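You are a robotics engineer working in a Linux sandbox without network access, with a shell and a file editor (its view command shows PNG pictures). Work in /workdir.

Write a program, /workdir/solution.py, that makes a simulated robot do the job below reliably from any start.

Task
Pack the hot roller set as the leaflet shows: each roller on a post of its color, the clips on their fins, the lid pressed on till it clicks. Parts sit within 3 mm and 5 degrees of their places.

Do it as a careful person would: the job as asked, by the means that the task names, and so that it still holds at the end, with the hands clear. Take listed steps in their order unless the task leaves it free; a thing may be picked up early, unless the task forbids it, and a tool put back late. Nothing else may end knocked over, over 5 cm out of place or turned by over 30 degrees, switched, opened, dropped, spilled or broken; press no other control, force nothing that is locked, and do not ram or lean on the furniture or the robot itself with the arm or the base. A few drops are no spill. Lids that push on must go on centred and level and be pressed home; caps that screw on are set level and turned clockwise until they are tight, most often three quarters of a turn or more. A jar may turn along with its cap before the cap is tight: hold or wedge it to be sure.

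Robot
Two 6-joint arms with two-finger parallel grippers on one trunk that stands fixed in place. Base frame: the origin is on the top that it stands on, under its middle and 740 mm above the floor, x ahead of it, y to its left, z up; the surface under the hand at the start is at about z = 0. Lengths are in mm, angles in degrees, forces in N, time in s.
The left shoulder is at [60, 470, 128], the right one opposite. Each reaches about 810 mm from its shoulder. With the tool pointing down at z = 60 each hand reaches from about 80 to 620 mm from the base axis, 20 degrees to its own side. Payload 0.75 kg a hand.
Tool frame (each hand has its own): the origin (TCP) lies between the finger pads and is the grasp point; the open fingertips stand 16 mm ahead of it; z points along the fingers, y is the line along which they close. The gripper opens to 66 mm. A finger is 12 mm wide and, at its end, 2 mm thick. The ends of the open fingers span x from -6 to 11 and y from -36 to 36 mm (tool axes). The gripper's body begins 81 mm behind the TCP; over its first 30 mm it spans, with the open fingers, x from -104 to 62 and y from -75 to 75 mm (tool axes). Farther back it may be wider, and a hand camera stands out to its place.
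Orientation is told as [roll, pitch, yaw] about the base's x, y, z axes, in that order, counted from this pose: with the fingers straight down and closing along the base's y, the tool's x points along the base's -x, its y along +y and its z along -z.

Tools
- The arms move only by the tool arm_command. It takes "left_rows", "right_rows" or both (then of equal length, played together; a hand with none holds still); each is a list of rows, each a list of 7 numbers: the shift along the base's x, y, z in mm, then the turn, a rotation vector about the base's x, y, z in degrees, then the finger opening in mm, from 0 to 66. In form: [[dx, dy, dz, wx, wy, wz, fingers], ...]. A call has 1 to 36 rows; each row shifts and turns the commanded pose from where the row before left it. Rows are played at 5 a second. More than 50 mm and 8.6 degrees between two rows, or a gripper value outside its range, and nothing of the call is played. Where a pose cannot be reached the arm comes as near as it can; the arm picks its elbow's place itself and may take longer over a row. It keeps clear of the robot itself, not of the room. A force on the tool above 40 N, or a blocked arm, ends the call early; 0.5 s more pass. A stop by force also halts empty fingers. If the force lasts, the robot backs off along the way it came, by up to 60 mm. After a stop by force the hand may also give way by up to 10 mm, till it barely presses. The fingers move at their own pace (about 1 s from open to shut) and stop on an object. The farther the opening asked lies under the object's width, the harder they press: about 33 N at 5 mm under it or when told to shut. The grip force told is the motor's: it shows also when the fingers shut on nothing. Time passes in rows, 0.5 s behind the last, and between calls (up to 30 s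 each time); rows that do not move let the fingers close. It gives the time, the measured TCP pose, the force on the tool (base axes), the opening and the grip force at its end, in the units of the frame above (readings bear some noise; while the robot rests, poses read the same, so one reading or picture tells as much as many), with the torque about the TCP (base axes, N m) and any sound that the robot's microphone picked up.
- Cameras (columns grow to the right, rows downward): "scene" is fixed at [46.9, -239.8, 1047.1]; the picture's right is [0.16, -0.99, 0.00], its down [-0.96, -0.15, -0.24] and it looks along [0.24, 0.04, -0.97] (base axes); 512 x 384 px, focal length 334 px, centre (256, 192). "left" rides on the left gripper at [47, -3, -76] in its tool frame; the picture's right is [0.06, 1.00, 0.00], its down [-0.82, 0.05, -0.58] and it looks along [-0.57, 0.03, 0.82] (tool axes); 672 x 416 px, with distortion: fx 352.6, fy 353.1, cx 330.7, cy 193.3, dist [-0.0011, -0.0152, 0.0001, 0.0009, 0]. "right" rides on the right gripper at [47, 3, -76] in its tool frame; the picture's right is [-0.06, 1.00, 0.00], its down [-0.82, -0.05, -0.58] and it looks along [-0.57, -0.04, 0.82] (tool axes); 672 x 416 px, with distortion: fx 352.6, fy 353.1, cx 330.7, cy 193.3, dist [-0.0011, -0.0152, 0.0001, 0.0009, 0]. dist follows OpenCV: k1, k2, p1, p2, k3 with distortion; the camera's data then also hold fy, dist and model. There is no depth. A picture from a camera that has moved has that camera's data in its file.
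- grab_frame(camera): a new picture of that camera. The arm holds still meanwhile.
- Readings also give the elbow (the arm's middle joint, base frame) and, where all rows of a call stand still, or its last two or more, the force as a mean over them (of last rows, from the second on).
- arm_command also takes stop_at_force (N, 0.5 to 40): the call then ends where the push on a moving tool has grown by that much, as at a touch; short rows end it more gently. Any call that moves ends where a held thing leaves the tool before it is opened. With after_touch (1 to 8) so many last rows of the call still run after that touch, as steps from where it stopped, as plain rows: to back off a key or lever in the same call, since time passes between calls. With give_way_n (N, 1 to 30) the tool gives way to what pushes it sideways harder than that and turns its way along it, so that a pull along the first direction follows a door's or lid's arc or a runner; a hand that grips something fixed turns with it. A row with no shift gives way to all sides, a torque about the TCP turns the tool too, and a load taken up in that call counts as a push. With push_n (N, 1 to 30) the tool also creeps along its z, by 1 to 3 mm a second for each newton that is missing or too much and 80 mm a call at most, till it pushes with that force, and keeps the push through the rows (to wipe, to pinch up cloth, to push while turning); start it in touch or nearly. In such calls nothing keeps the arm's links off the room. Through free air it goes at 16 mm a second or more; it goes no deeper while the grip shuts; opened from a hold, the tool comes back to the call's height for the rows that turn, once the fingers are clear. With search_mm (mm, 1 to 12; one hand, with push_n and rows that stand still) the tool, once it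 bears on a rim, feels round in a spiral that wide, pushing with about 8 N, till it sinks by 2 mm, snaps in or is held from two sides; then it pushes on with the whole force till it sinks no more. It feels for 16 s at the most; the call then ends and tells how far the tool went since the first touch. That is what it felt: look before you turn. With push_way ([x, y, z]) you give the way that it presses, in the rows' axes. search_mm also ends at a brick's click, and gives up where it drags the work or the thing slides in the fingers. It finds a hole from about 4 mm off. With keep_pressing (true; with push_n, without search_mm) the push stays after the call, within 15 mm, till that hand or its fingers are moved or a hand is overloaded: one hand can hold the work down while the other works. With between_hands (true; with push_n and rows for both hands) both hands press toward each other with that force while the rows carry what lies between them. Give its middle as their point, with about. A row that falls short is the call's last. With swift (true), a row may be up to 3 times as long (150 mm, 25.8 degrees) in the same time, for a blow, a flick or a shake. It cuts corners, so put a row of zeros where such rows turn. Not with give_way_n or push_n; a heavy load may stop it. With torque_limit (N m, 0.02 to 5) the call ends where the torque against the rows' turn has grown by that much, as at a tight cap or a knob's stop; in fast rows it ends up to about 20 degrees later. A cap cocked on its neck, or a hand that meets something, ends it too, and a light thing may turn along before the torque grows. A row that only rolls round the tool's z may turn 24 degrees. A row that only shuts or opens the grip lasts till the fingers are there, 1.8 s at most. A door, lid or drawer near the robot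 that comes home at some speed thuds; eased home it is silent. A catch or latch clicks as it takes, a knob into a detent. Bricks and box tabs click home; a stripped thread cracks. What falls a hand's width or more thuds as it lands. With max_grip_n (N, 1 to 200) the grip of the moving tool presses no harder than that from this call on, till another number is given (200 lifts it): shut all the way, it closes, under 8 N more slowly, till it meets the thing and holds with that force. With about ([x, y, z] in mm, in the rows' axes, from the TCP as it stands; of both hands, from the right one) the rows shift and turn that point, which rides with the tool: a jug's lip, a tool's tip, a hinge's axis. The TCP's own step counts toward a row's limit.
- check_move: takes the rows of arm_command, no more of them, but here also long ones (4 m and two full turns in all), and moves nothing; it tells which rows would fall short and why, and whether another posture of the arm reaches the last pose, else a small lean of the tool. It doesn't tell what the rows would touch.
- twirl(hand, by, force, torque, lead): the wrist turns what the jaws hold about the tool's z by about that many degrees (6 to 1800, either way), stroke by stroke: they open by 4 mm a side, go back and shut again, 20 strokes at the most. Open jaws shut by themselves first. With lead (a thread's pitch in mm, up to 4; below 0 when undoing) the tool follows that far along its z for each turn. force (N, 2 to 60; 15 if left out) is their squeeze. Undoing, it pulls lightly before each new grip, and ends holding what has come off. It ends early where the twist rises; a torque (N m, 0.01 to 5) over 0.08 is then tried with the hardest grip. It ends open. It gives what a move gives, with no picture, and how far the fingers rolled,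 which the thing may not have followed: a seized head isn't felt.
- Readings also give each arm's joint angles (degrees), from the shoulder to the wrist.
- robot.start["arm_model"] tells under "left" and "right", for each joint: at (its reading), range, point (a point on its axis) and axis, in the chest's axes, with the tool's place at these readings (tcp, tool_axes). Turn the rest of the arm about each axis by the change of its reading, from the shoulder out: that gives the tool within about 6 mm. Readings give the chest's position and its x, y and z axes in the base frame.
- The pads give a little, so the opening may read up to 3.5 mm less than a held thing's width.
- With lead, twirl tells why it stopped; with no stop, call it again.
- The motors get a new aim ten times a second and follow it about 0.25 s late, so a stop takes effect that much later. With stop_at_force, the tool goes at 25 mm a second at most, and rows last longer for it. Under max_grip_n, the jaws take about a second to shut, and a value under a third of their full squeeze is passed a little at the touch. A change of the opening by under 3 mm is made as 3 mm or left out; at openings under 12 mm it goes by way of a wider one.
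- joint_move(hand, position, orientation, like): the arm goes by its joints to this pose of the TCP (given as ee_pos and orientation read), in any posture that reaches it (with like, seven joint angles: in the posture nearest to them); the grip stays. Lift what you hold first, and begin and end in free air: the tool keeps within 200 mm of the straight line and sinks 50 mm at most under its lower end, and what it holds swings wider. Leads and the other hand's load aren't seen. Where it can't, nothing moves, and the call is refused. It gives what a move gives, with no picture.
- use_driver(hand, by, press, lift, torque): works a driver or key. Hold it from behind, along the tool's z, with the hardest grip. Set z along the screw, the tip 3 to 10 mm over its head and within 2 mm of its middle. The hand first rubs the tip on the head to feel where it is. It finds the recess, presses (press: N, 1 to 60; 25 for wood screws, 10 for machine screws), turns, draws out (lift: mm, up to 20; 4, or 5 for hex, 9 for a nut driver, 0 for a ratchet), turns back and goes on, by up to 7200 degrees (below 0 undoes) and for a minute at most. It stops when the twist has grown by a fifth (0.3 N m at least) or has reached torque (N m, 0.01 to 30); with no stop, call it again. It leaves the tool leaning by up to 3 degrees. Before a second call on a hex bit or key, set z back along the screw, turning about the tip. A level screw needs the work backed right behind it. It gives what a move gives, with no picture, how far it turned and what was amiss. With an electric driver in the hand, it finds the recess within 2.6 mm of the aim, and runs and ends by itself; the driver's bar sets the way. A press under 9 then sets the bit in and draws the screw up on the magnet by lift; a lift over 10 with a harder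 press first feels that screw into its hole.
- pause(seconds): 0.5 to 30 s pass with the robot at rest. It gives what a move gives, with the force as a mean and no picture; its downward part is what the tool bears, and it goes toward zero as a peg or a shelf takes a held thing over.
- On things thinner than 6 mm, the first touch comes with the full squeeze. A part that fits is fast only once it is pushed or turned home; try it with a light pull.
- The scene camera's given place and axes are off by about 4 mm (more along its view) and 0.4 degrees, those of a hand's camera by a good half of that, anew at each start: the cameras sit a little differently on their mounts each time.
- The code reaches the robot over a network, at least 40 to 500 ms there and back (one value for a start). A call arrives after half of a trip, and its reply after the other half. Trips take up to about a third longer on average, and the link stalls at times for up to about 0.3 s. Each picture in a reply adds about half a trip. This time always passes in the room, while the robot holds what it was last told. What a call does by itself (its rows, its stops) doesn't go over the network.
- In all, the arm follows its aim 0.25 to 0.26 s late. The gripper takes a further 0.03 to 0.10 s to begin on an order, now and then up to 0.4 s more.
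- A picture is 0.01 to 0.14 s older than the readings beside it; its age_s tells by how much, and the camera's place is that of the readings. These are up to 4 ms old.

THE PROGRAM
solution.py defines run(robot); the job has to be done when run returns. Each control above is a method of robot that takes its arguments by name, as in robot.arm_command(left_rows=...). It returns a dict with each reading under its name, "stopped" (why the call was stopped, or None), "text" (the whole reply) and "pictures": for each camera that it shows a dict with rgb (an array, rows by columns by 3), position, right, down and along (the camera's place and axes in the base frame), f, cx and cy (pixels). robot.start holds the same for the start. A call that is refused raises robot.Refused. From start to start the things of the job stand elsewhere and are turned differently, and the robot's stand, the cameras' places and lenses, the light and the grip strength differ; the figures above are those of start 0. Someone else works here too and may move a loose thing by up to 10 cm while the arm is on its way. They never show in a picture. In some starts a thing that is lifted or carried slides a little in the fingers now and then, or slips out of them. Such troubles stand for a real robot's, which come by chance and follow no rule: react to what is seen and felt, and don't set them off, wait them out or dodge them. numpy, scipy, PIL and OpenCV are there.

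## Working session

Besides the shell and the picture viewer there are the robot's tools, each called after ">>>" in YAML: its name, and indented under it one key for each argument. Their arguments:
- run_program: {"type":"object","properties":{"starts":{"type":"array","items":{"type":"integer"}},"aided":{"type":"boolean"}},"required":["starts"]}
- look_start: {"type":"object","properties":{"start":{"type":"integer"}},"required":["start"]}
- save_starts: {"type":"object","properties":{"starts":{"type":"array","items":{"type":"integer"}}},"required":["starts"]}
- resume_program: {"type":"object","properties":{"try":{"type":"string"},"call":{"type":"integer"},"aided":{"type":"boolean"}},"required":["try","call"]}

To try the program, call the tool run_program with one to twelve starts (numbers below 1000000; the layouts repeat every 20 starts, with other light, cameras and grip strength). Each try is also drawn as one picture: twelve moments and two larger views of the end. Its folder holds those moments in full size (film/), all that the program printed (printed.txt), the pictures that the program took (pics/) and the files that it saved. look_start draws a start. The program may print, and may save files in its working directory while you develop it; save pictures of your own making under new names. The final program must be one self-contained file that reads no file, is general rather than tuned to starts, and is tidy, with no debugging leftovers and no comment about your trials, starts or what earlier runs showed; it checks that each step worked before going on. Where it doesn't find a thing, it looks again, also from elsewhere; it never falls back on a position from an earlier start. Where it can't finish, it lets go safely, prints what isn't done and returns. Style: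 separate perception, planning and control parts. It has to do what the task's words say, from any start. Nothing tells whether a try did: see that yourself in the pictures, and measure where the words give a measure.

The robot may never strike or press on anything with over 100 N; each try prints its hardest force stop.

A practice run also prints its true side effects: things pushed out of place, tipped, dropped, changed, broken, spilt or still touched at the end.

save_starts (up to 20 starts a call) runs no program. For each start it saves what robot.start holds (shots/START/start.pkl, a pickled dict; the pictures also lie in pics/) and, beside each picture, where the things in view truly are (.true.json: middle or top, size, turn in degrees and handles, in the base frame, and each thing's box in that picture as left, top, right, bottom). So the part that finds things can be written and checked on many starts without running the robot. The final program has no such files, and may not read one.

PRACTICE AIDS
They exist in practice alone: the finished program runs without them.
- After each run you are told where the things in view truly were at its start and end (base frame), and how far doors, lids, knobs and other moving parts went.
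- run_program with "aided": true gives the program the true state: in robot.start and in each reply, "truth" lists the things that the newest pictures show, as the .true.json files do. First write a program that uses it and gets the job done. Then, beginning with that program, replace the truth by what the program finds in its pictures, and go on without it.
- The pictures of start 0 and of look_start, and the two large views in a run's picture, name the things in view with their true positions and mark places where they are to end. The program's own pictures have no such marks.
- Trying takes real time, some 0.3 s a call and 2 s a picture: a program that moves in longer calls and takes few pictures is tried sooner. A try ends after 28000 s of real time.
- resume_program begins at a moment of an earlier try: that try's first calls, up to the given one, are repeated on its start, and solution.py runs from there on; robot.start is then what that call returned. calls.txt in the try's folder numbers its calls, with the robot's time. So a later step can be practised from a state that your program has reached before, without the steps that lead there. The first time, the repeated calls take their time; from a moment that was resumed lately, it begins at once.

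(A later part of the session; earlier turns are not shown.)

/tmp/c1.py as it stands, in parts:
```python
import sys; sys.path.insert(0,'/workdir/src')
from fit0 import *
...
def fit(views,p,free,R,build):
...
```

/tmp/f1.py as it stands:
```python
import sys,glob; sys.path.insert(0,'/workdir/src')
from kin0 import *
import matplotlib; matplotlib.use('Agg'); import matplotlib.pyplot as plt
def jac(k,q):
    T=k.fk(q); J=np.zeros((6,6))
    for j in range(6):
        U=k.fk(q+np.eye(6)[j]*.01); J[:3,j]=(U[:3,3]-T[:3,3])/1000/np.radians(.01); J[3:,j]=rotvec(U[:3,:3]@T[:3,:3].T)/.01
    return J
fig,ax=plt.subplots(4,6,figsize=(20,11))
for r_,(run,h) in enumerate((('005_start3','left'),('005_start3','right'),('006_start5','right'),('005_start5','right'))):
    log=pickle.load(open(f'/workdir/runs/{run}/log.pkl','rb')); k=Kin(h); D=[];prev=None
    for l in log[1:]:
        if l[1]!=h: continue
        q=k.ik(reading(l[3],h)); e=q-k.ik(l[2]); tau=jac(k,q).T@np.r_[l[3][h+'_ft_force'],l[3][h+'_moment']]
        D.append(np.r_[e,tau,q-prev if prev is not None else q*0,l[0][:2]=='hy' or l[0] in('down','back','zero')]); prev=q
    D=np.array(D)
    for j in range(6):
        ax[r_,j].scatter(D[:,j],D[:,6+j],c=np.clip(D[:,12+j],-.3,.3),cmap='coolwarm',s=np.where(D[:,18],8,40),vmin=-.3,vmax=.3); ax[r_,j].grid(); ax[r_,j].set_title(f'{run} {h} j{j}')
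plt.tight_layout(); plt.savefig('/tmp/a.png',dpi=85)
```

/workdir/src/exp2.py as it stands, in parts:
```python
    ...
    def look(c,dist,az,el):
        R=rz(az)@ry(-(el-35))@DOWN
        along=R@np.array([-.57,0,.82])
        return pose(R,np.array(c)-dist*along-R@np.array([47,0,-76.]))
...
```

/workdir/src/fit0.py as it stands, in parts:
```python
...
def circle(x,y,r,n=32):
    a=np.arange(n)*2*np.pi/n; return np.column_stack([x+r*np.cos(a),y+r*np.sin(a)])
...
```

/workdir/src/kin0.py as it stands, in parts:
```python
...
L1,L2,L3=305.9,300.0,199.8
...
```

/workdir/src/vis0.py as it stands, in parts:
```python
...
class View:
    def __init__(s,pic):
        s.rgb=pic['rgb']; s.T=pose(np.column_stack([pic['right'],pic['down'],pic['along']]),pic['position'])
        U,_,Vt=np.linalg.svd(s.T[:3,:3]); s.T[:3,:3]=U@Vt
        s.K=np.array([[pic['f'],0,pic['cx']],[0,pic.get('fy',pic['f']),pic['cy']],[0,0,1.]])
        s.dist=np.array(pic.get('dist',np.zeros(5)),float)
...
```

View /tmp/a.png

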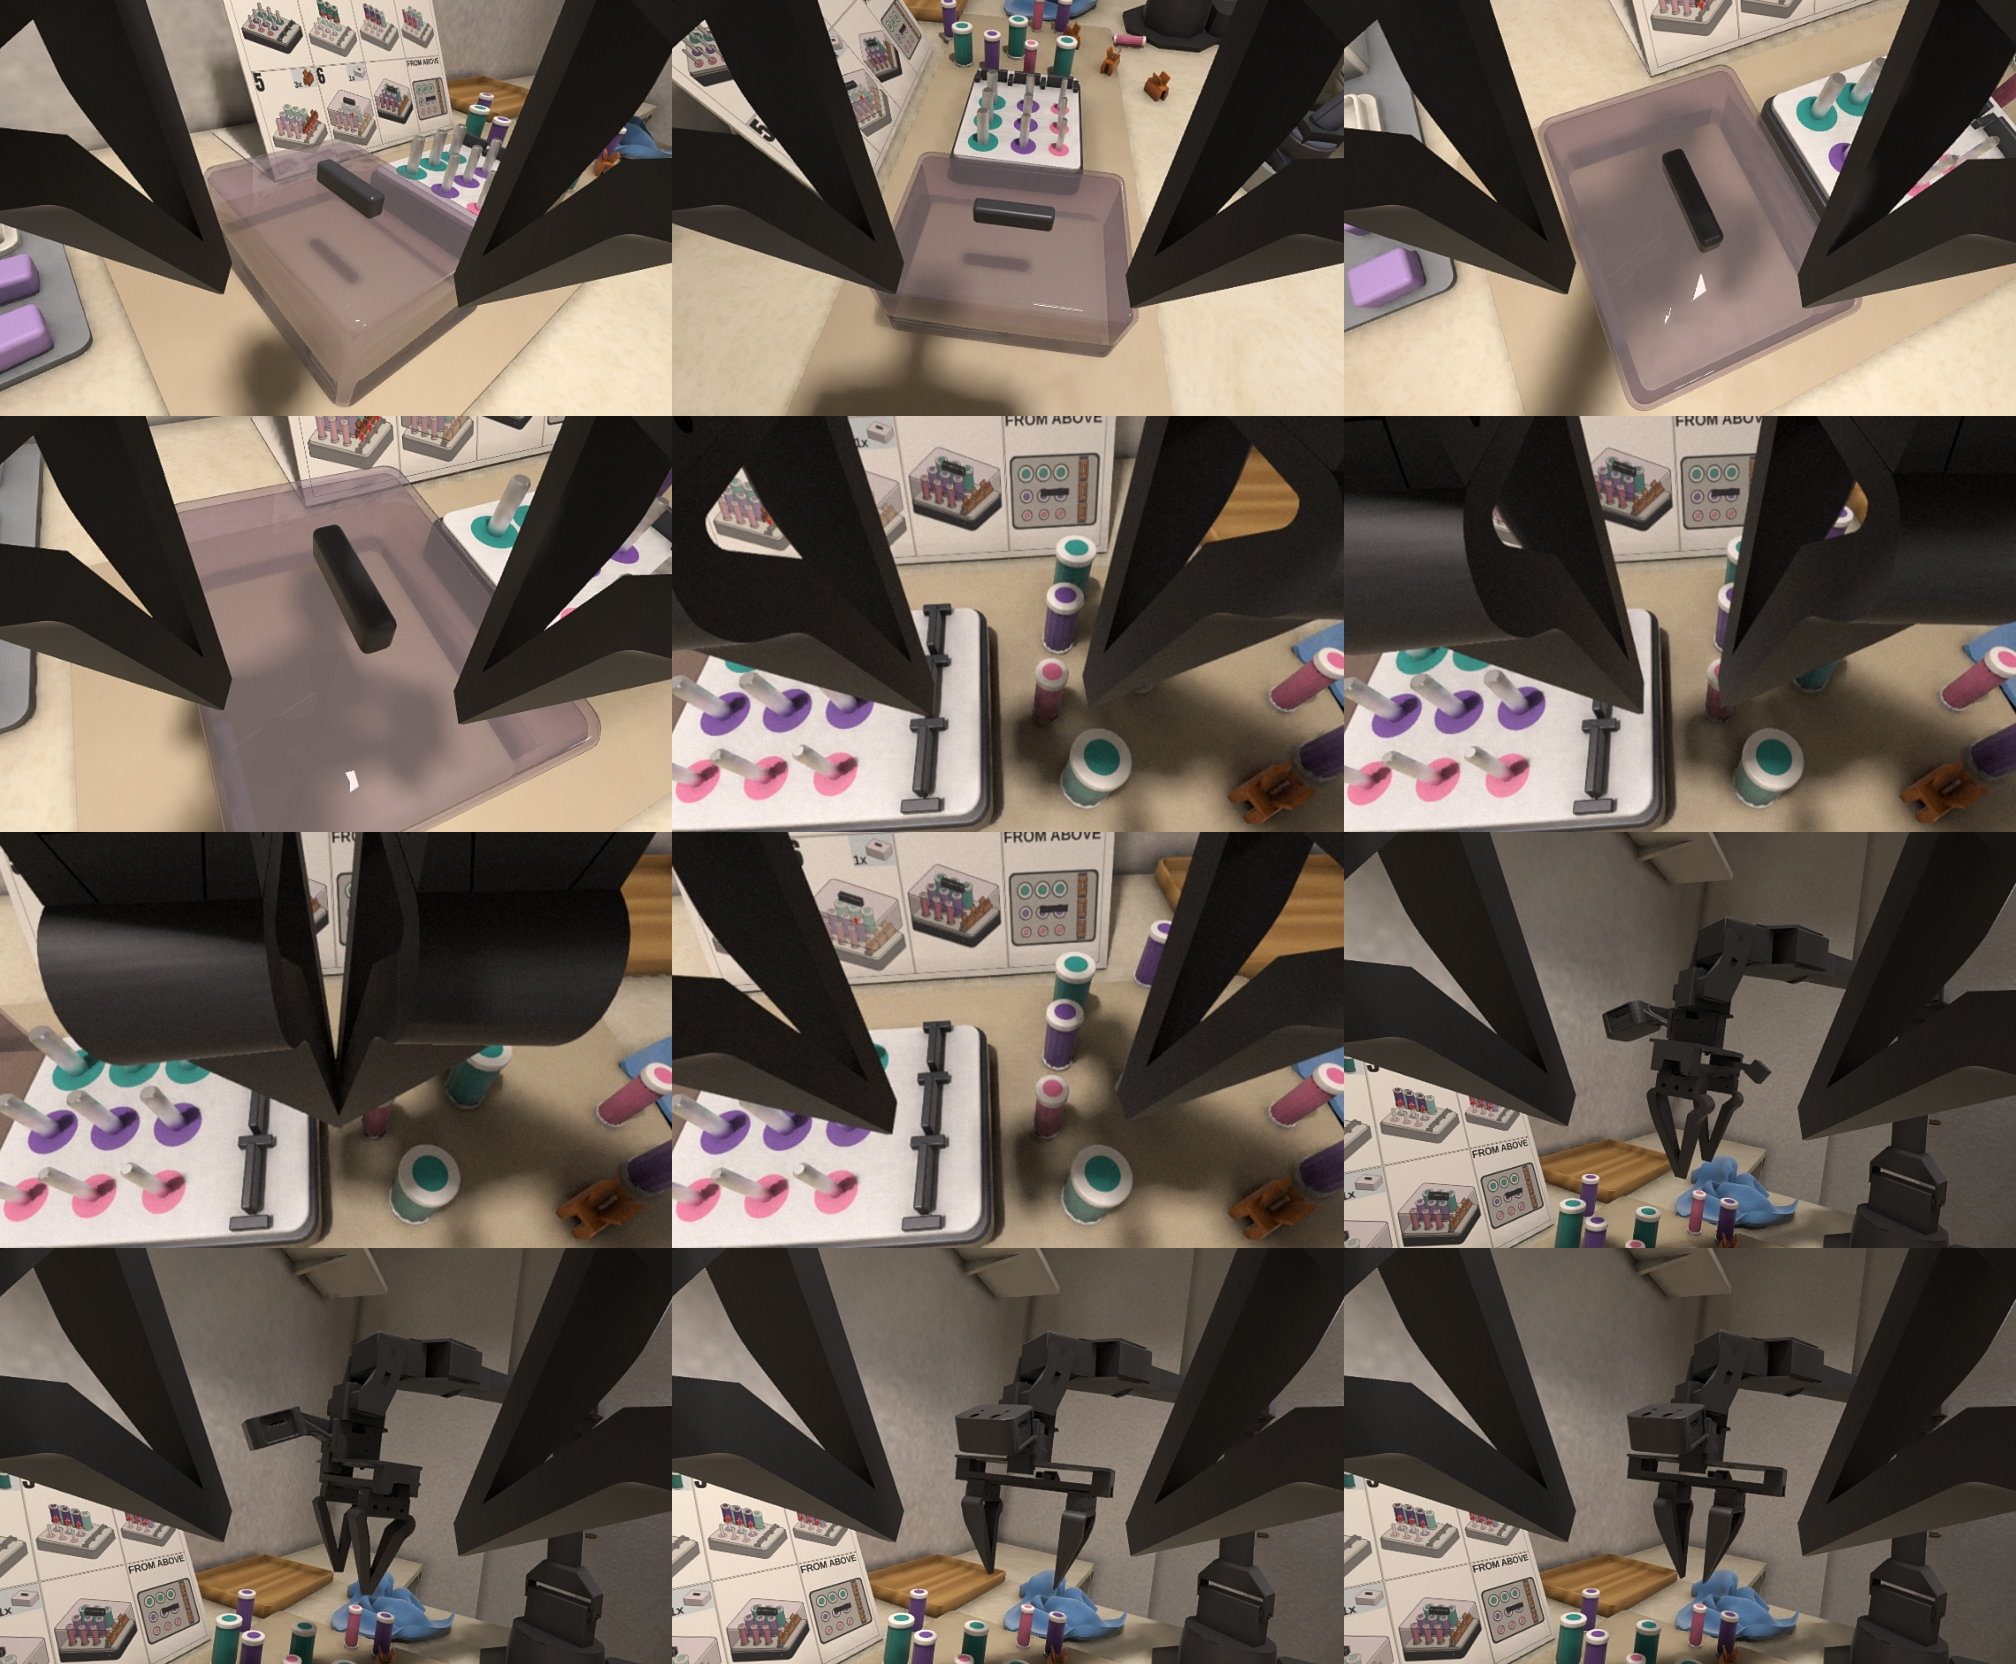

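```bash
cd /workdir; cat > plot.py <<'E'
import numpy as np, cv2
def scatter(x,y,c=None,s=None,title='',size=(270,220),xl=None,yl=None):
    im=np.full((size[1],size[0],3),255,np.uint8); x=np.asarray(x,float);y=np.asarray(y,float)
    xl=xl or (x.min()-1e-3,x.max()+1e-3); yl=yl or (y.min()-1e-3,y.max()+1e-3)
    f=lambda a,b:(int(10+(a-xl[0])/(xl[1]-xl[0])*(size[0]-20)),int(size[1]-10-(b-yl[0])/(yl[1]-yl[0])*(size[1]-35)))
    cv2.line(im,f(0,yl[0]),f(0,yl[1]),(200,200,200));cv2.line(im,f(xl[0],0),f(xl[1],0),(200,200,200))
    for i in range(len(x)):
        k=0 if c is None else float(np.clip(c[i],-1,1)); col=(int(127-127*k),int(150*(1-abs(k))),int(127+127*k))
        cv2.circle(im,f(x[i],y[i]),2 if s is None else int(s[i]),col,-1)
    cv2.putText(im,f'{title} x[{xl[0]:.1f},{xl[1]:.1f}] y[{yl[0]:.1f},{yl[1]:.1f}]',(2,12),0,.38,(0,0,0)); im[0]=im[:,0]=0
    return im
def grid(ims,cols,out='/tmp/a.png'):
    ims=list(ims)
    while len(ims)%cols: ims.append(ims[0]*0)
    cv2.imwrite(out,np.vstack([np.hstack(ims[i:i+cols]) for i in range(0,len(ims),cols)]))
E
sed -i 's/^import matplotlib.*/sys.path.insert(0,"\/workdir"); from plot import */; s/^fig,ax.*/ims=[]/; s/^plt.tight.*/grid(ims,6)/; s/^        ax\[r_,j\].*/        ims.append(scatter(D[:,j],D[:,6+j],D[:,12+j]\/.3,np.where(D[:,18],1,3),f"{run[-1]}{h[0]} j{j}"))/' /tmp/f1.py; python3 /tmp/f1.py && echo ok
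```

```text
ok
```

View /tmp/a.png

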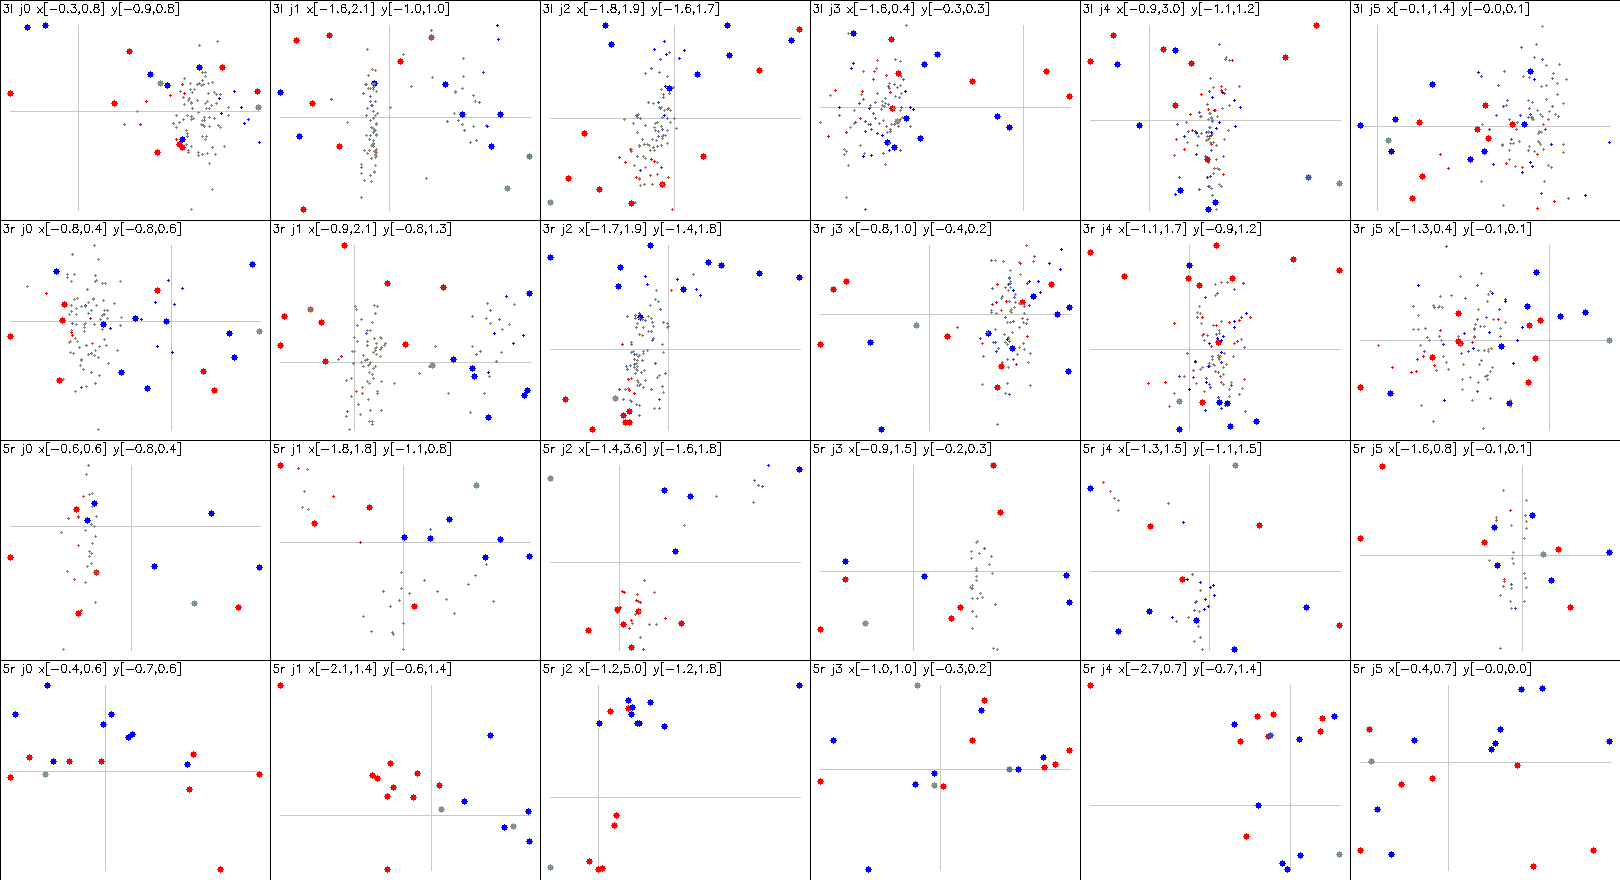

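```bash
cd /workdir; mkdir -p old; mv src/*.py old/; sed -i 's#/workdir/src#/workdir/old#' /tmp/c1.py
cat > src/10_geometry.py <<'E'
"""Pack the hot roller set: rollers on their posts, clips on their fins, lid on top.

The file has five parts: geometry, models, perception, planning and control; the job at its end
puts them together. Lengths are in mm and angles in degrees; a pose is a 4 x 4 matrix.
"""
from dataclasses import dataclass, field

import cv2
import numpy as np
from scipy.optimize import least_squares
from scipy.spatial import ConvexHull
from scipy.spatial.transform import Rotation

# ==================================================================================================
# Geometry
# ==================================================================================================

UP = np.array([0.0, 0.0, 1.0])
POINTING_DOWN = np.diag([-1.0, 1.0, -1.0])


def turn(vector):
    """The rotation matrix of a rotation vector."""
    return cv2.Rodrigues(np.radians(np.asarray(vector, float)))[0]


def turn_of(matrix):
    """The rotation vector of a rotation matrix."""
    return Rotation.from_matrix(matrix[:3, :3]).as_rotvec(degrees=True)


def about_x(angle):
    return turn([angle, 0, 0])


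def about_y(angle):
    return turn([0, angle, 0])


def about_z(angle):
    return turn([0, 0, angle])


def pose(rotation=np.eye(3), place=(0, 0, 0)):
    matrix = np.eye(4)
    matrix[:3, :3], matrix[:3, 3] = rotation, place
    return matrix


def inverse(frame):
    return pose(frame[:3, :3].T, -frame[:3, :3].T @ frame[:3, 3])


def apply(frame, points):
    return np.asarray(points, float) @ frame[:3, :3].T + frame[:3, 3]


def shifted(frame, shift):
    return pose(frame[:3, :3], frame[:3, 3] + shift)


def raised(frame, height):
    return shifted(frame, height * UP)


def nudged(frame, step, pivot):
    """The frame turned about the pivot by step[:3] and shifted by step[3:]."""
    rotation = turn(step[:3])
    return pose(rotation, pivot + step[3:] - rotation @ pivot) @ frame


def between(first, last, share):
    """The pose that lies this share of the straight way from the first to the last."""
    rotation = turn(share * turn_of(last[:3, :3] @ first[:3, :3].T)) @ first[:3, :3]
    return pose(rotation, first[:3, 3] + share * (last[:3, 3] - first[:3, 3]))


def length(vector):
    return float(np.linalg.norm(vector))


def unit(vector):
    return np.asarray(vector, float) / length(vector)


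def wrap(angle):
    return (angle + 180) % 360 - 180


def heading(vector):
    return float(np.degrees(np.arctan2(vector[1], vector[0])))


def angle_between(first, second):
    return float(np.degrees(np.arccos(np.clip(unit(first) @ unit(second), -1, 1))))


def turn_onto(first, second):
    """The shortest rotation that takes the first direction to the second."""
    axis = np.cross(first, second)
    return turn(unit(axis) * angle_between(first, second)) if length(axis) > 1e-9 else np.eye(3)


def tool_axes(bearing, lean):
    """A hand that points down, leaning by so much toward the bearing, its camera behind it."""
    return about_z(bearing) @ about_y(-lean) @ POINTING_DOWN


def circle(radius, x=0.0, y=0.0, corners=32):
    angles = np.linspace(0, 2 * np.pi, corners, endpoint=False)
    return np.column_stack([x + radius * np.cos(angles), y + radius * np.sin(angles)])


def rectangle(size_x, size_y, x=0.0, y=0.0, rounding=0.0):
    signs = np.array([[1, 1], [-1, 1], [-1, -1], [1, -1]])
    middles = [x, y] + signs * [size_x / 2 - rounding, size_y / 2 - rounding]
    if not rounding:
        return middles
    ring = circle(rounding, corners=16)
    return np.vstack([middle + ring[np.arange(4 * k, 4 * k + 5) % 16] for k, middle in enumerate(middles)])


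def prism(outline, *heights):
    return np.vstack([np.column_stack([outline, np.full(len(outline), z)]) for z in heights])


class Solid:
    """A convex piece of a thing, and the name of its look."""

    def __init__(self, look, *points):
        self.look, self.points = look, np.vstack(points).astype(float)
        self.planes = np.unique(ConvexHull(self.points).equations.round(5), axis=0)
        self.middle = (self.points.min(0) + self.points.max(0)) / 2
        self.radius = np.linalg.norm(self.points - self.middle, axis=1).max()

    def depths(self, origin, rays):
        """How far each ray runs before it enters the solid."""
        depth = np.full(len(rays), np.inf)
        offset = self.middle - origin
        near = np.flatnonzero(offset @ offset - (rays @ offset) ** 2 < self.radius ** 2)
        if len(near):
            slope = rays[near] @ self.planes[:, :3].T + 1e-12
            crossing = -(self.planes[:, :3] @ origin + self.planes[:, 3]) / slope
            enter = np.where(slope < 0, crossing, -np.inf).max(1)
            leave = np.where(slope > 0, crossing, np.inf).min(1)
            depth[near] = np.where((0 < enter) & (enter < leave), enter, np.inf)
        return depth

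    def distances(self, points):
        """A lower bound on each point's distance from the solid; negative inside it."""
        return (points @ self.planes[:, :3].T + self.planes[:, 3]).max(1)
E
cat > src/20_models.py <<'E'


# ==================================================================================================
# Models: the parts of the set, and the robot
# ==================================================================================================

BOARD_TOP = 9.0
DECK_HEIGHT = 42.0                    # above the case's foot; the case's frame lies on the deck
LEDGE_DEPTH = 7.2                     # the lid's rim rests so far under the deck
POST_HEIGHT = 45.0
FIN_HEIGHT = 17.0
ROLLER_HEIGHT = 64.0
CLIP_HEIGHT = 38.0
LID_HEIGHT = 102.0
ROLLER_RADIUS = {"teal": 17.0, "purple": 14.0, "pink": 11.0}
POST_RADIUS = {"teal": 7.1, "purple": 5.5, "pink": 3.9}
POST_ROWS = {"teal": 45.0, "purple": -5.7, "pink": -50.2}
POST_COLUMNS = (70.3, 27.8, -14.7)
FIN_LINE = -70.2
FIN_PITCH = 48.5


@dataclass
class Shape:
    """What one kind of thing is made of. Its frame lies at its foot, with z up."""
    name: str
    solids: list
    middle: np.ndarray = field(init=False)

    def __post_init__(self):
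        points = np.vstack([solid.points for solid in self.solids])
        self.points = points[ConvexHull(points).vertices]
        self.middle = (points.min(0) + points.max(0)) / 2


@dataclass(eq=False)
class Thing:
    shape: Shape
    pose: np.ndarray

    @property
    def middle(self):
        return apply(self.pose, self.shape.middle)

    @property
    def tilt(self):
        return angle_between(self.pose[:3, 2], UP)

    @property
    def lowest(self):
        return apply(self.pose, self.shape.points)[:, 2].min()


def case_shape():
    solids = [Solid("dark", prism(rectangle(165, 215, rounding=12.7), -DECK_HEIGHT, -LEDGE_DEPTH)),
              Solid("white", prism(rectangle(155, 205, rounding=11.3), -LEDGE_DEPTH, 0))]
    for colour, x in POST_ROWS.items():
        for y in POST_COLUMNS:
            solids.append(Solid(colour, prism(circle(ROLLER_RADIUS[colour] + 1.9, x, y), 0, 0.2)))
            solids.append(Solid("steel", prism(circle(POST_RADIUS[colour], x, y, 16), 0, POST_HEIGHT - 4),
                                prism(circle(POST_RADIUS[colour] - 1.5, x, y, 16), POST_HEIGHT)))
    for k in (-1, 0, 1):
        solids.append(Solid("dark", prism(rectangle(37.3, 5.1, k * FIN_PITCH, FIN_LINE), 0, FIN_HEIGHT)))
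    for k in (-1.5, -0.5, 0.5, 1.5):
        solids.append(Solid("dark", prism(rectangle(6.5, 21.5, k * FIN_PITCH, FIN_LINE), 0, 7.3)))
    return Shape("case", solids)


CASE = case_shape()


class Kinematics:
    """One arm's chain. The joints are waist, shoulder, elbow, forearm roll, wrist pitch and roll."""

    LOW = np.array([-170, -85, 14, -150, 8, -168])
    HIGH = np.array([170, 78, 158, 150, 122, 168])

    def __init__(self, model, chest):
        shoulder, elbow, wrist = (np.array(model["point"][k]) for k in (1, 3, 5))
        self.shoulder = shoulder + chest
        self.upper_arm, self.forearm = length(elbow - shoulder), length(wrist - elbow)
        self.hand = length(model["tcp"] - wrist)

    def forward(self, joints):
        axes = about_z(joints[0]) @ about_y(joints[1])
        place = self.shoulder + self.upper_arm * axes[:, 2]
        axes = axes @ about_y(joints[2])
        place = place + self.forearm * axes[:, 2]
        axes = axes @ about_z(joints[3]) @ about_y(joints[4]) @ about_z(joints[5])
        return pose(axes, place + self.hand * axes[:, 2])

    def wrist(self, tool):
        return tool[:3, 3] - self.hand * tool[:3, 2]

    def joints(self, tool):
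        """The joints, elbow up, that put the tool there; out of reach, the arm is stretched."""
        way, first, second = self.wrist(tool) - self.shoulder, self.upper_arm, self.forearm
        elbow = np.arccos(np.clip((way @ way - first ** 2 - second ** 2) / (2 * first * second), -1, 1))
        shoulder = np.arctan2(length(way[:2]), way[2]) - np.arctan2(second * np.sin(elbow),
                                                                   first + second * np.cos(elbow))
        waist, shoulder, elbow = heading(way), np.degrees(shoulder), np.degrees(elbow)
        rest = (about_z(waist) @ about_y(shoulder + elbow)).T @ tool[:3, :3]
        return np.array([waist, shoulder, elbow, heading(rest[:, 2]), angle_between(rest[:, 2], UP),
                         heading([-rest[2, 0], rest[2, 1]])])

    def slack(self, tool):
        """How far the joint that is nearest to its limit is from it."""
        joints = self.joints(tool)
        return float(min((joints - self.LOW).min(), (self.HIGH - joints).min()))
E
cat > src/30_perception.py <<'E'


# ==================================================================================================
# Perception
# ==================================================================================================

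PALETTE = {"teal": (40, 135, 120), "purple": (105, 62, 140), "pink": (205, 95, 125),
           "orange": (160, 80, 25), "white": (215, 205, 195), "dark": (55, 52, 50),
           "steel": (160, 150, 140), "lilac": (135, 112, 108), "ground": (185, 160, 125)}
LOOKS = list(PALETTE)
HUES = {"teal": (160, 20, 0.30), "purple": (65, 26, 0.24), "pink": (2, 22, 0.24), "orange": (-60, 16, 0.60)}


def contrast(inside, outside):
    """The mix of red, green and blue that falls from one look to the other, and little at a shadow."""
    first, second = np.array(PALETTE[inside], float), np.array(PALETTE[outside], float)
    pair = {inside, outside}
    if inside == outside or pair in ({"steel", "white"}, {"steel", "ground"}):
        return np.zeros(3)
    if "dark" in pair or pair == {"lilac", "white"}:
        return unit(first - second)
    if inside in HUES and outside not in HUES:
        return unit(first - unit(second) * (first @ unit(second)))
    if outside in HUES and inside not in HUES:
        return unit(unit(first) * (second @ unit(first)) - second)
    return unit(unit(first) - unit(second))


CONTRASTS = np.array([[contrast(inside, outside) for outside in LOOKS] for inside in LOOKS])


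class View:
    """A picture, the pose of its camera, and which of its pixels the robot hides."""

    def __init__(self, picture):
        self.rgb = cv2.GaussianBlur(picture["rgb"].astype(np.float32), (0, 0), 0.8)
        self.size = np.array(self.rgb.shape[1::-1])
        self.matrix = np.array([[picture["f"], 0, picture["cx"]],
                                [0, picture.get("fy", picture["f"]), picture["cy"]], [0, 0, 1]])
        self.distortion = np.array(picture.get("dist", np.zeros(5)), float)
        axes = np.column_stack([picture["right"], picture["down"], picture["along"]])
        self.camera = pose(Rotation.from_matrix(axes).as_matrix(), picture["position"])
        self.hidden = np.zeros(self.rgb.shape[:2], bool)
        self.colours = self.sort_colours()

    def sort_colours(self):
        logs = np.log(self.rgb + 6)
        red = logs[..., 0] - logs[..., 1] - 0.08
        blue = logs[..., 2] - (logs[..., 0] + logs[..., 1]) / 2 + 0.12
        hue, strength = np.degrees(np.arctan2(blue, red)), np.hypot(red, blue)
        lit = self.rgb.max(2) > 22
        return {name: lit & (abs(wrap(hue - middle)) < spread) & (strength > least)
                for name, (middle, spread, least) in HUES.items()}

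    @property
    def place(self):
        return self.camera[:3, 3]

    def ahead(self, points):
        return (points - self.place) @ self.camera[:3, 2]

    def project(self, points):
        seen = (np.asarray(points, float) - self.place) @ self.camera[:3, :3]
        depth = np.maximum(seen[..., 2], 1.0)
        x, y = np.clip(seen[..., 0] / depth, -20, 20), np.clip(seen[..., 1] / depth, -20, 20)
        k1, k2, p1, p2, k3 = self.distortion
        square = np.minimum(x * x + y * y, 2.0)
        gain = 1 + square * (k1 + square * (k2 + square * k3))
        bent = np.stack([x * gain + 2 * p1 * x * y + p2 * (square + 2 * x * x),
                         y * gain + 2 * p2 * x * y + p1 * (square + 2 * y * y)], -1)
        return bent * np.diag(self.matrix)[:2] + self.matrix[:2, 2]

    def rays(self, pixels):
        flat = cv2.undistortPoints(np.array(pixels, float).reshape(-1, 1, 2), self.matrix, self.distortion)
        rays = np.column_stack([flat.reshape(-1, 2), np.ones(len(flat))]) @ self.camera[:3, :3].T
        return rays / np.linalg.norm(rays, axis=1, keepdims=True)

    def at_height(self, pixels, height):
        rays = self.rays(pixels)
        return self.place + rays * ((height - self.place[2]) / np.minimum(rays[:, 2], -1e-3))[:, None]

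    def shows(self, pixels, border=4):
        """Which of these pixels lie in the picture and are not hidden by the robot."""
        inside = ((pixels > border) & (pixels < self.size - 1 - border)).all(-1)
        columns, rows = np.moveaxis(np.clip(pixels, 0, self.size - 1).astype(int), -1, 0)
        return inside & ~self.hidden[rows, columns]

    def sample(self, image, pixels):
        pixels = pixels.astype(np.float32)
        return cv2.remap(image.astype(np.float32, copy=False), pixels[..., 0], pixels[..., 1], cv2.INTER_LINEAR)


def trace(view, pixels, things):
    """The solid that each pixel shows (None for the ground), and how far away it is."""
    rays = view.rays(pixels)
    nearest, met = np.full(len(rays), np.inf), np.full(len(rays), None)
    for thing in things:
        origin, local = apply(inverse(thing.pose), view.place), rays @ thing.pose[:3, :3]
        for solid in thing.shape.solids:
            depth = solid.depths(origin, local)
            nearer = depth < nearest
            nearest[nearer], met[nearer] = depth[nearer], solid
    return met, nearest


def outline(view, thing, spacing=3.0):
    """Points along the outlines of the thing's solids, their outward normals, and their solids."""
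    points, normals, solids = [np.zeros((0, 3))], [np.zeros((0, 2))], []
    for solid in thing.shape.solids:
        corners = apply(thing.pose, solid.points)
        if view.ahead(corners).max() < 15:
            continue
        pixels = view.project(corners)
        first = cv2.convexHull(pixels.astype(np.float32), returnPoints=False).ravel()
        second = np.roll(first, -1)
        sides = pixels[second] - pixels[first]
        lengths = np.linalg.norm(sides, axis=1) + 1e-9
        ends = np.r_[0, np.cumsum(lengths)]
        along = np.arange(spacing / 2, ends[-1], max(spacing, ends[-1] / 600))
        side = np.searchsorted(ends, along) - 1
        share = ((along - ends[side]) / lengths[side])[:, None]
        depths = view.ahead(corners)[:, None]
        near, far = (1 - share) / depths[first[side]], share / depths[second[side]]
        valid = (np.minimum(depths[first[side]], depths[second[side]]) > 15).ravel()
        points.append(((near * corners[first[side]] + far * corners[second[side]]) / (near + far))[valid])
        normals.append((sides[side, ::-1] * [1, -1] / lengths[side, None])[valid])
        solids += [solid] * int(valid.sum())
    return np.vstack(points), np.vstack(normals), np.array(solids, object)


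def find_edges(view, things, others, reach):
    """Seek the things' outlines in the picture, up to reach pixels from where they should be.

    Gives the outline points that ought to show, their normals, and how far out each edge was
    found (nan where there is none).
    """
    points, normals, solids = (np.concatenate(part) for part in zip(*(outline(view, t) for t in things)))
    pixels = view.project(points)
    keep = view.shows(pixels)
    points, normals, solids, pixels = points[keep], normals[keep], solids[keep], pixels[keep]
    if not keep.any():
        return points, normals, np.zeros(0)
    inner, inner_depth = trace(view, pixels - 0.7 * normals, things + others)
    outer, outer_depth = trace(view, pixels + 1.5 * normals, things + others)
    depth = np.linalg.norm(points - view.place, axis=1)
    mix = CONTRASTS[[LOOKS.index(solid.look) for solid in solids],
                    [LOOKS.index(solid.look if solid else "ground") for solid in outer]]
    keep = (inner == solids) & (inner_depth > depth - 40) & (outer_depth > depth - 6) & mix.any(1)
    points, normals, pixels, mix = points[keep], normals[keep], pixels[keep], mix[keep]
    if not keep.any():
        return points, normals, np.zeros(0)
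    steps = np.arange(-reach - 1, reach + 1.01, 0.5)
    profile = np.einsum("nsc,nc->ns", view.sample(view.rgb, pixels[:, None] + steps[:, None] * normals[:, None]), mix)
    fall, steps = profile[:, :-2] - profile[:, 2:], steps[1:-1]
    best = (fall * np.exp(-0.5 * (steps / reach) ** 2))[:, 1:-1].argmax(1) + 1
    before, peak, after = (fall[np.arange(len(best)), best + k] for k in (-1, 0, 1))
    offsets = steps[best] + np.clip(0.25 * (before - after) / np.minimum(before - 2 * peak + after, -1e-6), -0.5, 0.5)
    found = (peak > 0.5 + 0.01 * abs(profile).max(1)) & (best > 1) & (best < len(steps) - 2)
    return points, normals, np.where(found, offsets, np.nan)


@dataclass
class Fit:
    motion: np.ndarray          # takes the things from where they were thought to be to where they are
    edges: int                  # how many outline points lie on an edge
    share: float                # their share of those that ought to show
    information: np.ndarray     # of a small turn about the first thing's middle, and a shift


def fit_outlines(views, things, others, spread, axes=np.eye(3), reaches=(8, 6, 4, 3, 2, 2)):
    """Move the things, as one body, till their outlines lie on the pictures' edges.

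    spread tells how far they may be turned about and shifted along the axes.
    """
    pivot, step = things[0].middle, np.zeros(6)
    both = np.kron(np.eye(2), axes)
    prior = both @ np.diag(1 / np.array(spread, float) ** 2) @ both.T
    for reach in reaches:
        moved = [Thing(thing.shape, nudged(thing.pose, step, pivot)) for thing in things]
        slopes, offsets = [], []
        for view in views:
            points, normals, found = find_edges(view, moved, others, reach)
            pixels, centre = view.project(points), moved[0].middle
            slopes.append(np.column_stack(
                [((view.project(apply(nudged(np.eye(4), small, centre), points)) - pixels) * normals).sum(1) / 0.01
                 for small in 0.01 * np.eye(6)]))
            offsets.append(found)
        slopes, offsets = np.vstack(slopes), np.concatenate(offsets)
        expected, slopes, offsets = len(offsets), slopes[~np.isnan(offsets)], offsets[~np.isnan(offsets)]
        change, scale = np.zeros(6), max(reach / 4, 0.6)
        for width in (2 * scale, scale, scale):
            weights = 0.5 / (1 + ((offsets - slopes @ change) / width) ** 2) / max(scale, 1)
            information = slopes.T @ (slopes * weights[:, None])
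            change = np.linalg.solve(information + prior, slopes.T @ (weights * offsets) - prior @ step)
        step = step + change
    edges = int((abs(offsets - slopes @ change) < 1.2).sum())
    return Fit(nudged(np.eye(4), step, pivot), edges, edges / max(expected, 1), information)


def search_case(view):
    """The case's pose by its pattern of coloured discs, and how much of the pattern was seen."""
    cell, half = 2.5, 44
    xs, ys = np.arange(40, 640, cell), np.arange(-450, 450, cell)
    deck = BOARD_TOP + DECK_HEIGHT
    pixels = view.project(np.stack([*np.meshgrid(xs, ys, indexing="ij"), np.full((len(xs), len(ys)), deck)], -1))
    maps = np.dstack([view.sample(view.colours[colour] & ~view.hidden, pixels) for colour in POST_ROWS])
    best = (0.0, None)
    for yaw in range(0, 360, 4):
        pattern = np.zeros((2 * half + 1, 2 * half + 1, 3), np.float32)
        cv2.circle(pattern, (half, half), half, (-0.5, -0.5, -0.5), -1)
        for k, (colour, x) in enumerate(POST_ROWS.items()):
            radius = (ROLLER_RADIUS[colour] + 2) / cell
            for y in POST_COLUMNS:
                row, column, _ = about_z(yaw) @ [x, y - POST_COLUMNS[1], 0] / cell + half
                cv2.circle(pattern, (round(column), round(row)), round(radius),
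                           tuple(np.where(np.arange(3) == k, (16 / cell / radius) ** 2, -0.5)), -1)
        _, score, _, (column, row) = cv2.minMaxLoc(cv2.matchTemplate(maps, pattern, cv2.TM_CCORR))
        if score > best[0]:
            middle = pose(about_z(yaw), [xs[row + half], ys[column + half], deck])
            best = (score, middle @ pose(place=[0, -POST_COLUMNS[1], 0]))
    return best[1], best[0] / (9 * np.pi * (16 / cell) ** 2)


def align_colours(view, things, reach=45):
    """The small turn of the things about the camera that lays their colours best on the picture's."""
    score = np.zeros((2 * reach + 1, 2 * reach + 1), np.float32)
    for colour in HUES:
        painted = paint(view, things, colour)
        if painted.any():
            seen = np.where(view.hidden, 0.3, view.colours[colour]).astype(np.float32)
            score += cv2.matchTemplate(np.pad(seen, reach, constant_values=0.3), painted.astype(np.float32),
                                       cv2.TM_CCORR)
    shift = np.array(cv2.minMaxLoc(cv2.GaussianBlur(score, (0, 0), 2))[3]) - reach
    pixel = np.clip(view.project(things[0].middle), 0, view.size)
    rotation = turn_onto(*view.rays([pixel, pixel + shift]))
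    return pose(rotation, view.place - rotation @ view.place)


def paint(view, things, look=None):
    """The pixels that show the things, or only those of their solids that have this look."""
    canvas = np.zeros(view.hidden.shape, np.uint8)
    pieces = [(apply(thing.pose, solid.points), solid.look) for thing in things for solid in thing.shape.solids]
    for corners, own in sorted(pieces, key=lambda piece: piece[0][:, 2].max()):
        if view.ahead(corners).max() > 15:
            hull = cv2.convexHull(np.round(view.project(corners) * 8).astype(np.int32))
            cv2.fillConvexPoly(canvas, hull, int(look in (None, own)), shift=3)
    return canvas > 0


class Calibration:
    """Turns an arm's readings into its true pose: joint offsets, sag, and how the camera sits."""

    SPREAD = np.array([2.0] * 6 + [0.5] * 2 + [0.25] * 3 + [1.7] * 3)

    def __init__(self, kinematics):
        self.kinematics, self.values = kinematics, np.zeros(len(self.SPREAD))

    def offsets(self, joints, values):
        upper, fore = np.sin(np.radians([joints[1], joints[1] + joints[2]]))
        return values[:6] + [0, values[6] * (upper + 0.45 * fore), values[7] * fore, 0, 0, 0]

    def true_pose(self, read):
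        joints = self.kinematics.joints(read)
        return self.kinematics.forward(joints + self.offsets(joints, self.values))

    def read_pose(self, true):
        joints = self.kinematics.joints(true)
        return self.kinematics.forward(joints - self.offsets(joints - self.values[:6], self.values))

    def camera(self, joints, mount, values=None):
        values = self.values if values is None else values
        tool = self.kinematics.forward(joints + self.offsets(joints, values))
        return tool @ mount @ pose(turn(values[8:11]), values[11:])


@dataclass
class Sighting:
    """The case as one hand's camera saw it."""
    calibration: Calibration
    joints: np.ndarray
    mount: np.ndarray
    case: np.ndarray            # in the camera's frame
    weight: np.ndarray          # turns an error of that pose into standard deviations


def sighting(calibration, joints, mount, view, case, fit):
    both = np.kron(np.eye(2), view.camera[:3, :3])
    covariance = np.linalg.inv(both.T @ fit.information @ both + 1e-4 * np.eye(6))
    covariance += np.diag([0.1, 0.1, 0.07, 0.25, 0.25, 0.4]) ** 2
    return Sighting(calibration, joints, mount, inverse(view.camera) @ case,
                    np.linalg.cholesky(np.linalg.inv(covariance)).T)


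def calibrate(sightings, case):
    """Set the arms' calibrations so that all sightings agree. Gives the case's pose and each misfit."""
    arms = list({id(seen.calibration): seen.calibration for seen in sightings}.values())
    count = len(Calibration.SPREAD)

    def placed(x):
        return pose(about_z(x[0]), x[1:4])

    def errors(x):
        rows = []
        for seen in sightings:
            values = x[4 + count * arms.index(seen.calibration):][:count]
            local = inverse(seen.calibration.camera(seen.joints, seen.mount, values)) @ placed(x)
            shift = apply(local, CASE.middle) - apply(seen.case, CASE.middle)
            rows.append(seen.weight @ np.r_[turn_of(local[:3, :3] @ seen.case[:3, :3].T), shift])
        return np.array(rows)

    def residuals(x):
        misfit = errors(x)
        misfit = misfit / (1 + (misfit ** 2).mean(1, keepdims=True) / 9) ** 0.25
        return np.r_[misfit.ravel(), x[4:] / np.tile(Calibration.SPREAD, len(arms)),
                     (x[3] - BOARD_TOP - DECK_HEIGHT) / 0.5]

    guess = np.concatenate([[heading(case[:3, 0])], case[:3, 3]] + [arm.values for arm in arms])
    x = least_squares(residuals, guess, max_nfev=30).x
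    for k, arm in enumerate(arms):
        arm.values = x[4 + count * k:][:count]
    return placed(x), np.sqrt((errors(x) ** 2).mean(1))
E
cat > dev.py <<'E'
import glob,pickle,sys
for _f in sorted(glob.glob('/workdir/src/[1-6]*.py')): exec(compile(open(_f).read(),_f,'exec'))
sys.path.insert(0,'/workdir')
from plot import *
np.set_printoptions(precision=2,suppress=True,linewidth=200)
def read_pose_of(r,h): return pose(Rotation.from_euler('xyz',r[h+'_orientation'],degrees=True).as_matrix()@POINTING_DOWN,r[h+'_ee_pos'])
def overlay(view,things,others=(),zoom=1,col=(255,255,0),im=None):
    im=cv2.resize(view.rgb.clip(0,255).astype(np.uint8),None,fx=zoom,fy=zoom,interpolation=cv2.INTER_CUBIC) if im is None else im
    for t in things:
        P,n,so=outline(view,t,3/zoom); uv=view.project(P); k=view.shows(uv,0)
        if not k.any(): continue
        met,_=trace(view,(uv-.7*n)[k],list(things)+list(others))
        for u in uv[k][met==so[k]]: cv2.circle(im,tuple(np.round((u+.5)*zoom-.5).astype(int)),0,col,-1)
    return im
def old_run(run):
    """calibrated views of an exploration run"""
    log=pickle.load(open(f'/workdir/runs/{run}/log.pkl','rb')); st=log[0][1]
    cal={h:Calibration(Kinematics(st['arm_model'][h],st['chest position'])) for h in('left','right')}
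    V=[]
    for tag,h,T,r,g in log[1:]:
        if g is None: continue
        c=list(g['pictures'])[0]; v=View(g['pictures'][c]); v.tag=tag; v.hand=c; v.r=r
        Tt=read_pose_of(r,c); v.q=cal[c].kinematics.joints(Tt); v.mount=inverse(Tt)@v.camera; v.cal=cal[c]
        m=np.zeros(v.hidden.shape,np.uint8)
        for poly in([[672,416],[520,416],[440,150],[445,105],[672,175]],[[0,416],[130,416],[230,150],[222,105],[0,170]]): cv2.fillPoly(m,[np.array(poly)],1)
        v.hidden=cv2.dilate(m,np.ones((15,15)))>0; V.append(v)
    S=[];case=None
    for v in V:
        if v.tag!='cal': continue
        if case is None: case,sc=search_case(v); print('search',case[:3,3],heading(case[:3,0]),sc)
        c=Thing(CASE,case); c.pose=align_colours(v,[c])@c.pose
        f=fit_outlines([v],[c],[],[4,4,4,20,20,20],reaches=(10,8,6,4,3,2,2)); c.pose=f.motion@c.pose
        S.append(sighting(v.cal,v.q,v.mount,v,c.pose,f)); print(f.edges,round(f.share,2),end=' | ')
    case,mis=calibrate(S,case); print('\ncase',case[:3,3],heading(case[:3,0]),mis)
    for v in V: v.camera=v.cal.camera(v.q,v.mount)
    return V,Thing(CASE,case),st,cal
E
cat > /tmp/t1.py <<'E'
exec(open('/workdir/dev.py').read())
V,case,st,cal=old_run('006_start0')
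for h in cal: print(cal[h].values)
S=[v for v in V if v.tag=='side']; ims=[]
for v,axis,off in((S[0],0,40),(S[2],1,0),(S[3],1,0)):
    T=cal['right'].true_pose(read_pose_of(v.r,'right'))
    A,Z=np.meshgrid(np.arange(-130,130,.5),np.arange(-200,30,.5))
    P=np.zeros(A.shape+(3,)); P[...,axis]=A; P[...,1-axis]=off; P[...,2]=Z
    im=v.sample(v.rgb,v.project(apply(T,P))); im=(255*(im/255)**.55).astype(np.uint8)
    im[::40,::3]=(255,255,0); im[::3,20::40]=(255,255,0); im[400,:]=(255,0,0); im[:,260]=(255,0,0); ims.append(im[...,::-1]); print(apply(inverse(T),v.place))
grid(ims,3)
E
time python3 /tmp/t1.py
```

```text
search [360.56 -32.73  51.  ] -4.000000000000019 0.6694266824467188
773 0.87 | 875 0.94 | 760 0.89 | 639 0.92 | 790 0.9 | 789 0.86 | 701 0.77 | 690 0.87 | 
case [359.33 -28.15  51.01] 0.2219388504117329 [0.48 0.74 0.78 0.25 0.61 0.56 1.15 1.34]
[ 1.07 -0.32  0.12 -2.38  0.02 -1.76  0.09  0.03  0.05 -0.07 -0.1   0.83  1.08 -4.31]
[-0.28  0.19 -0.35  1.06 -0.07 -0.43 -0.22  0.11 -0.2  -0.06 -0.03 -1.14 -2.72 -1.56]
[113.79 319.26 -82.61]
[-320.13  115.99  -78.3 ]
[-320.13  115.97  -77.9 ]
real	0m2.632s
user	0m2.505s
sys	0m0.226s
```

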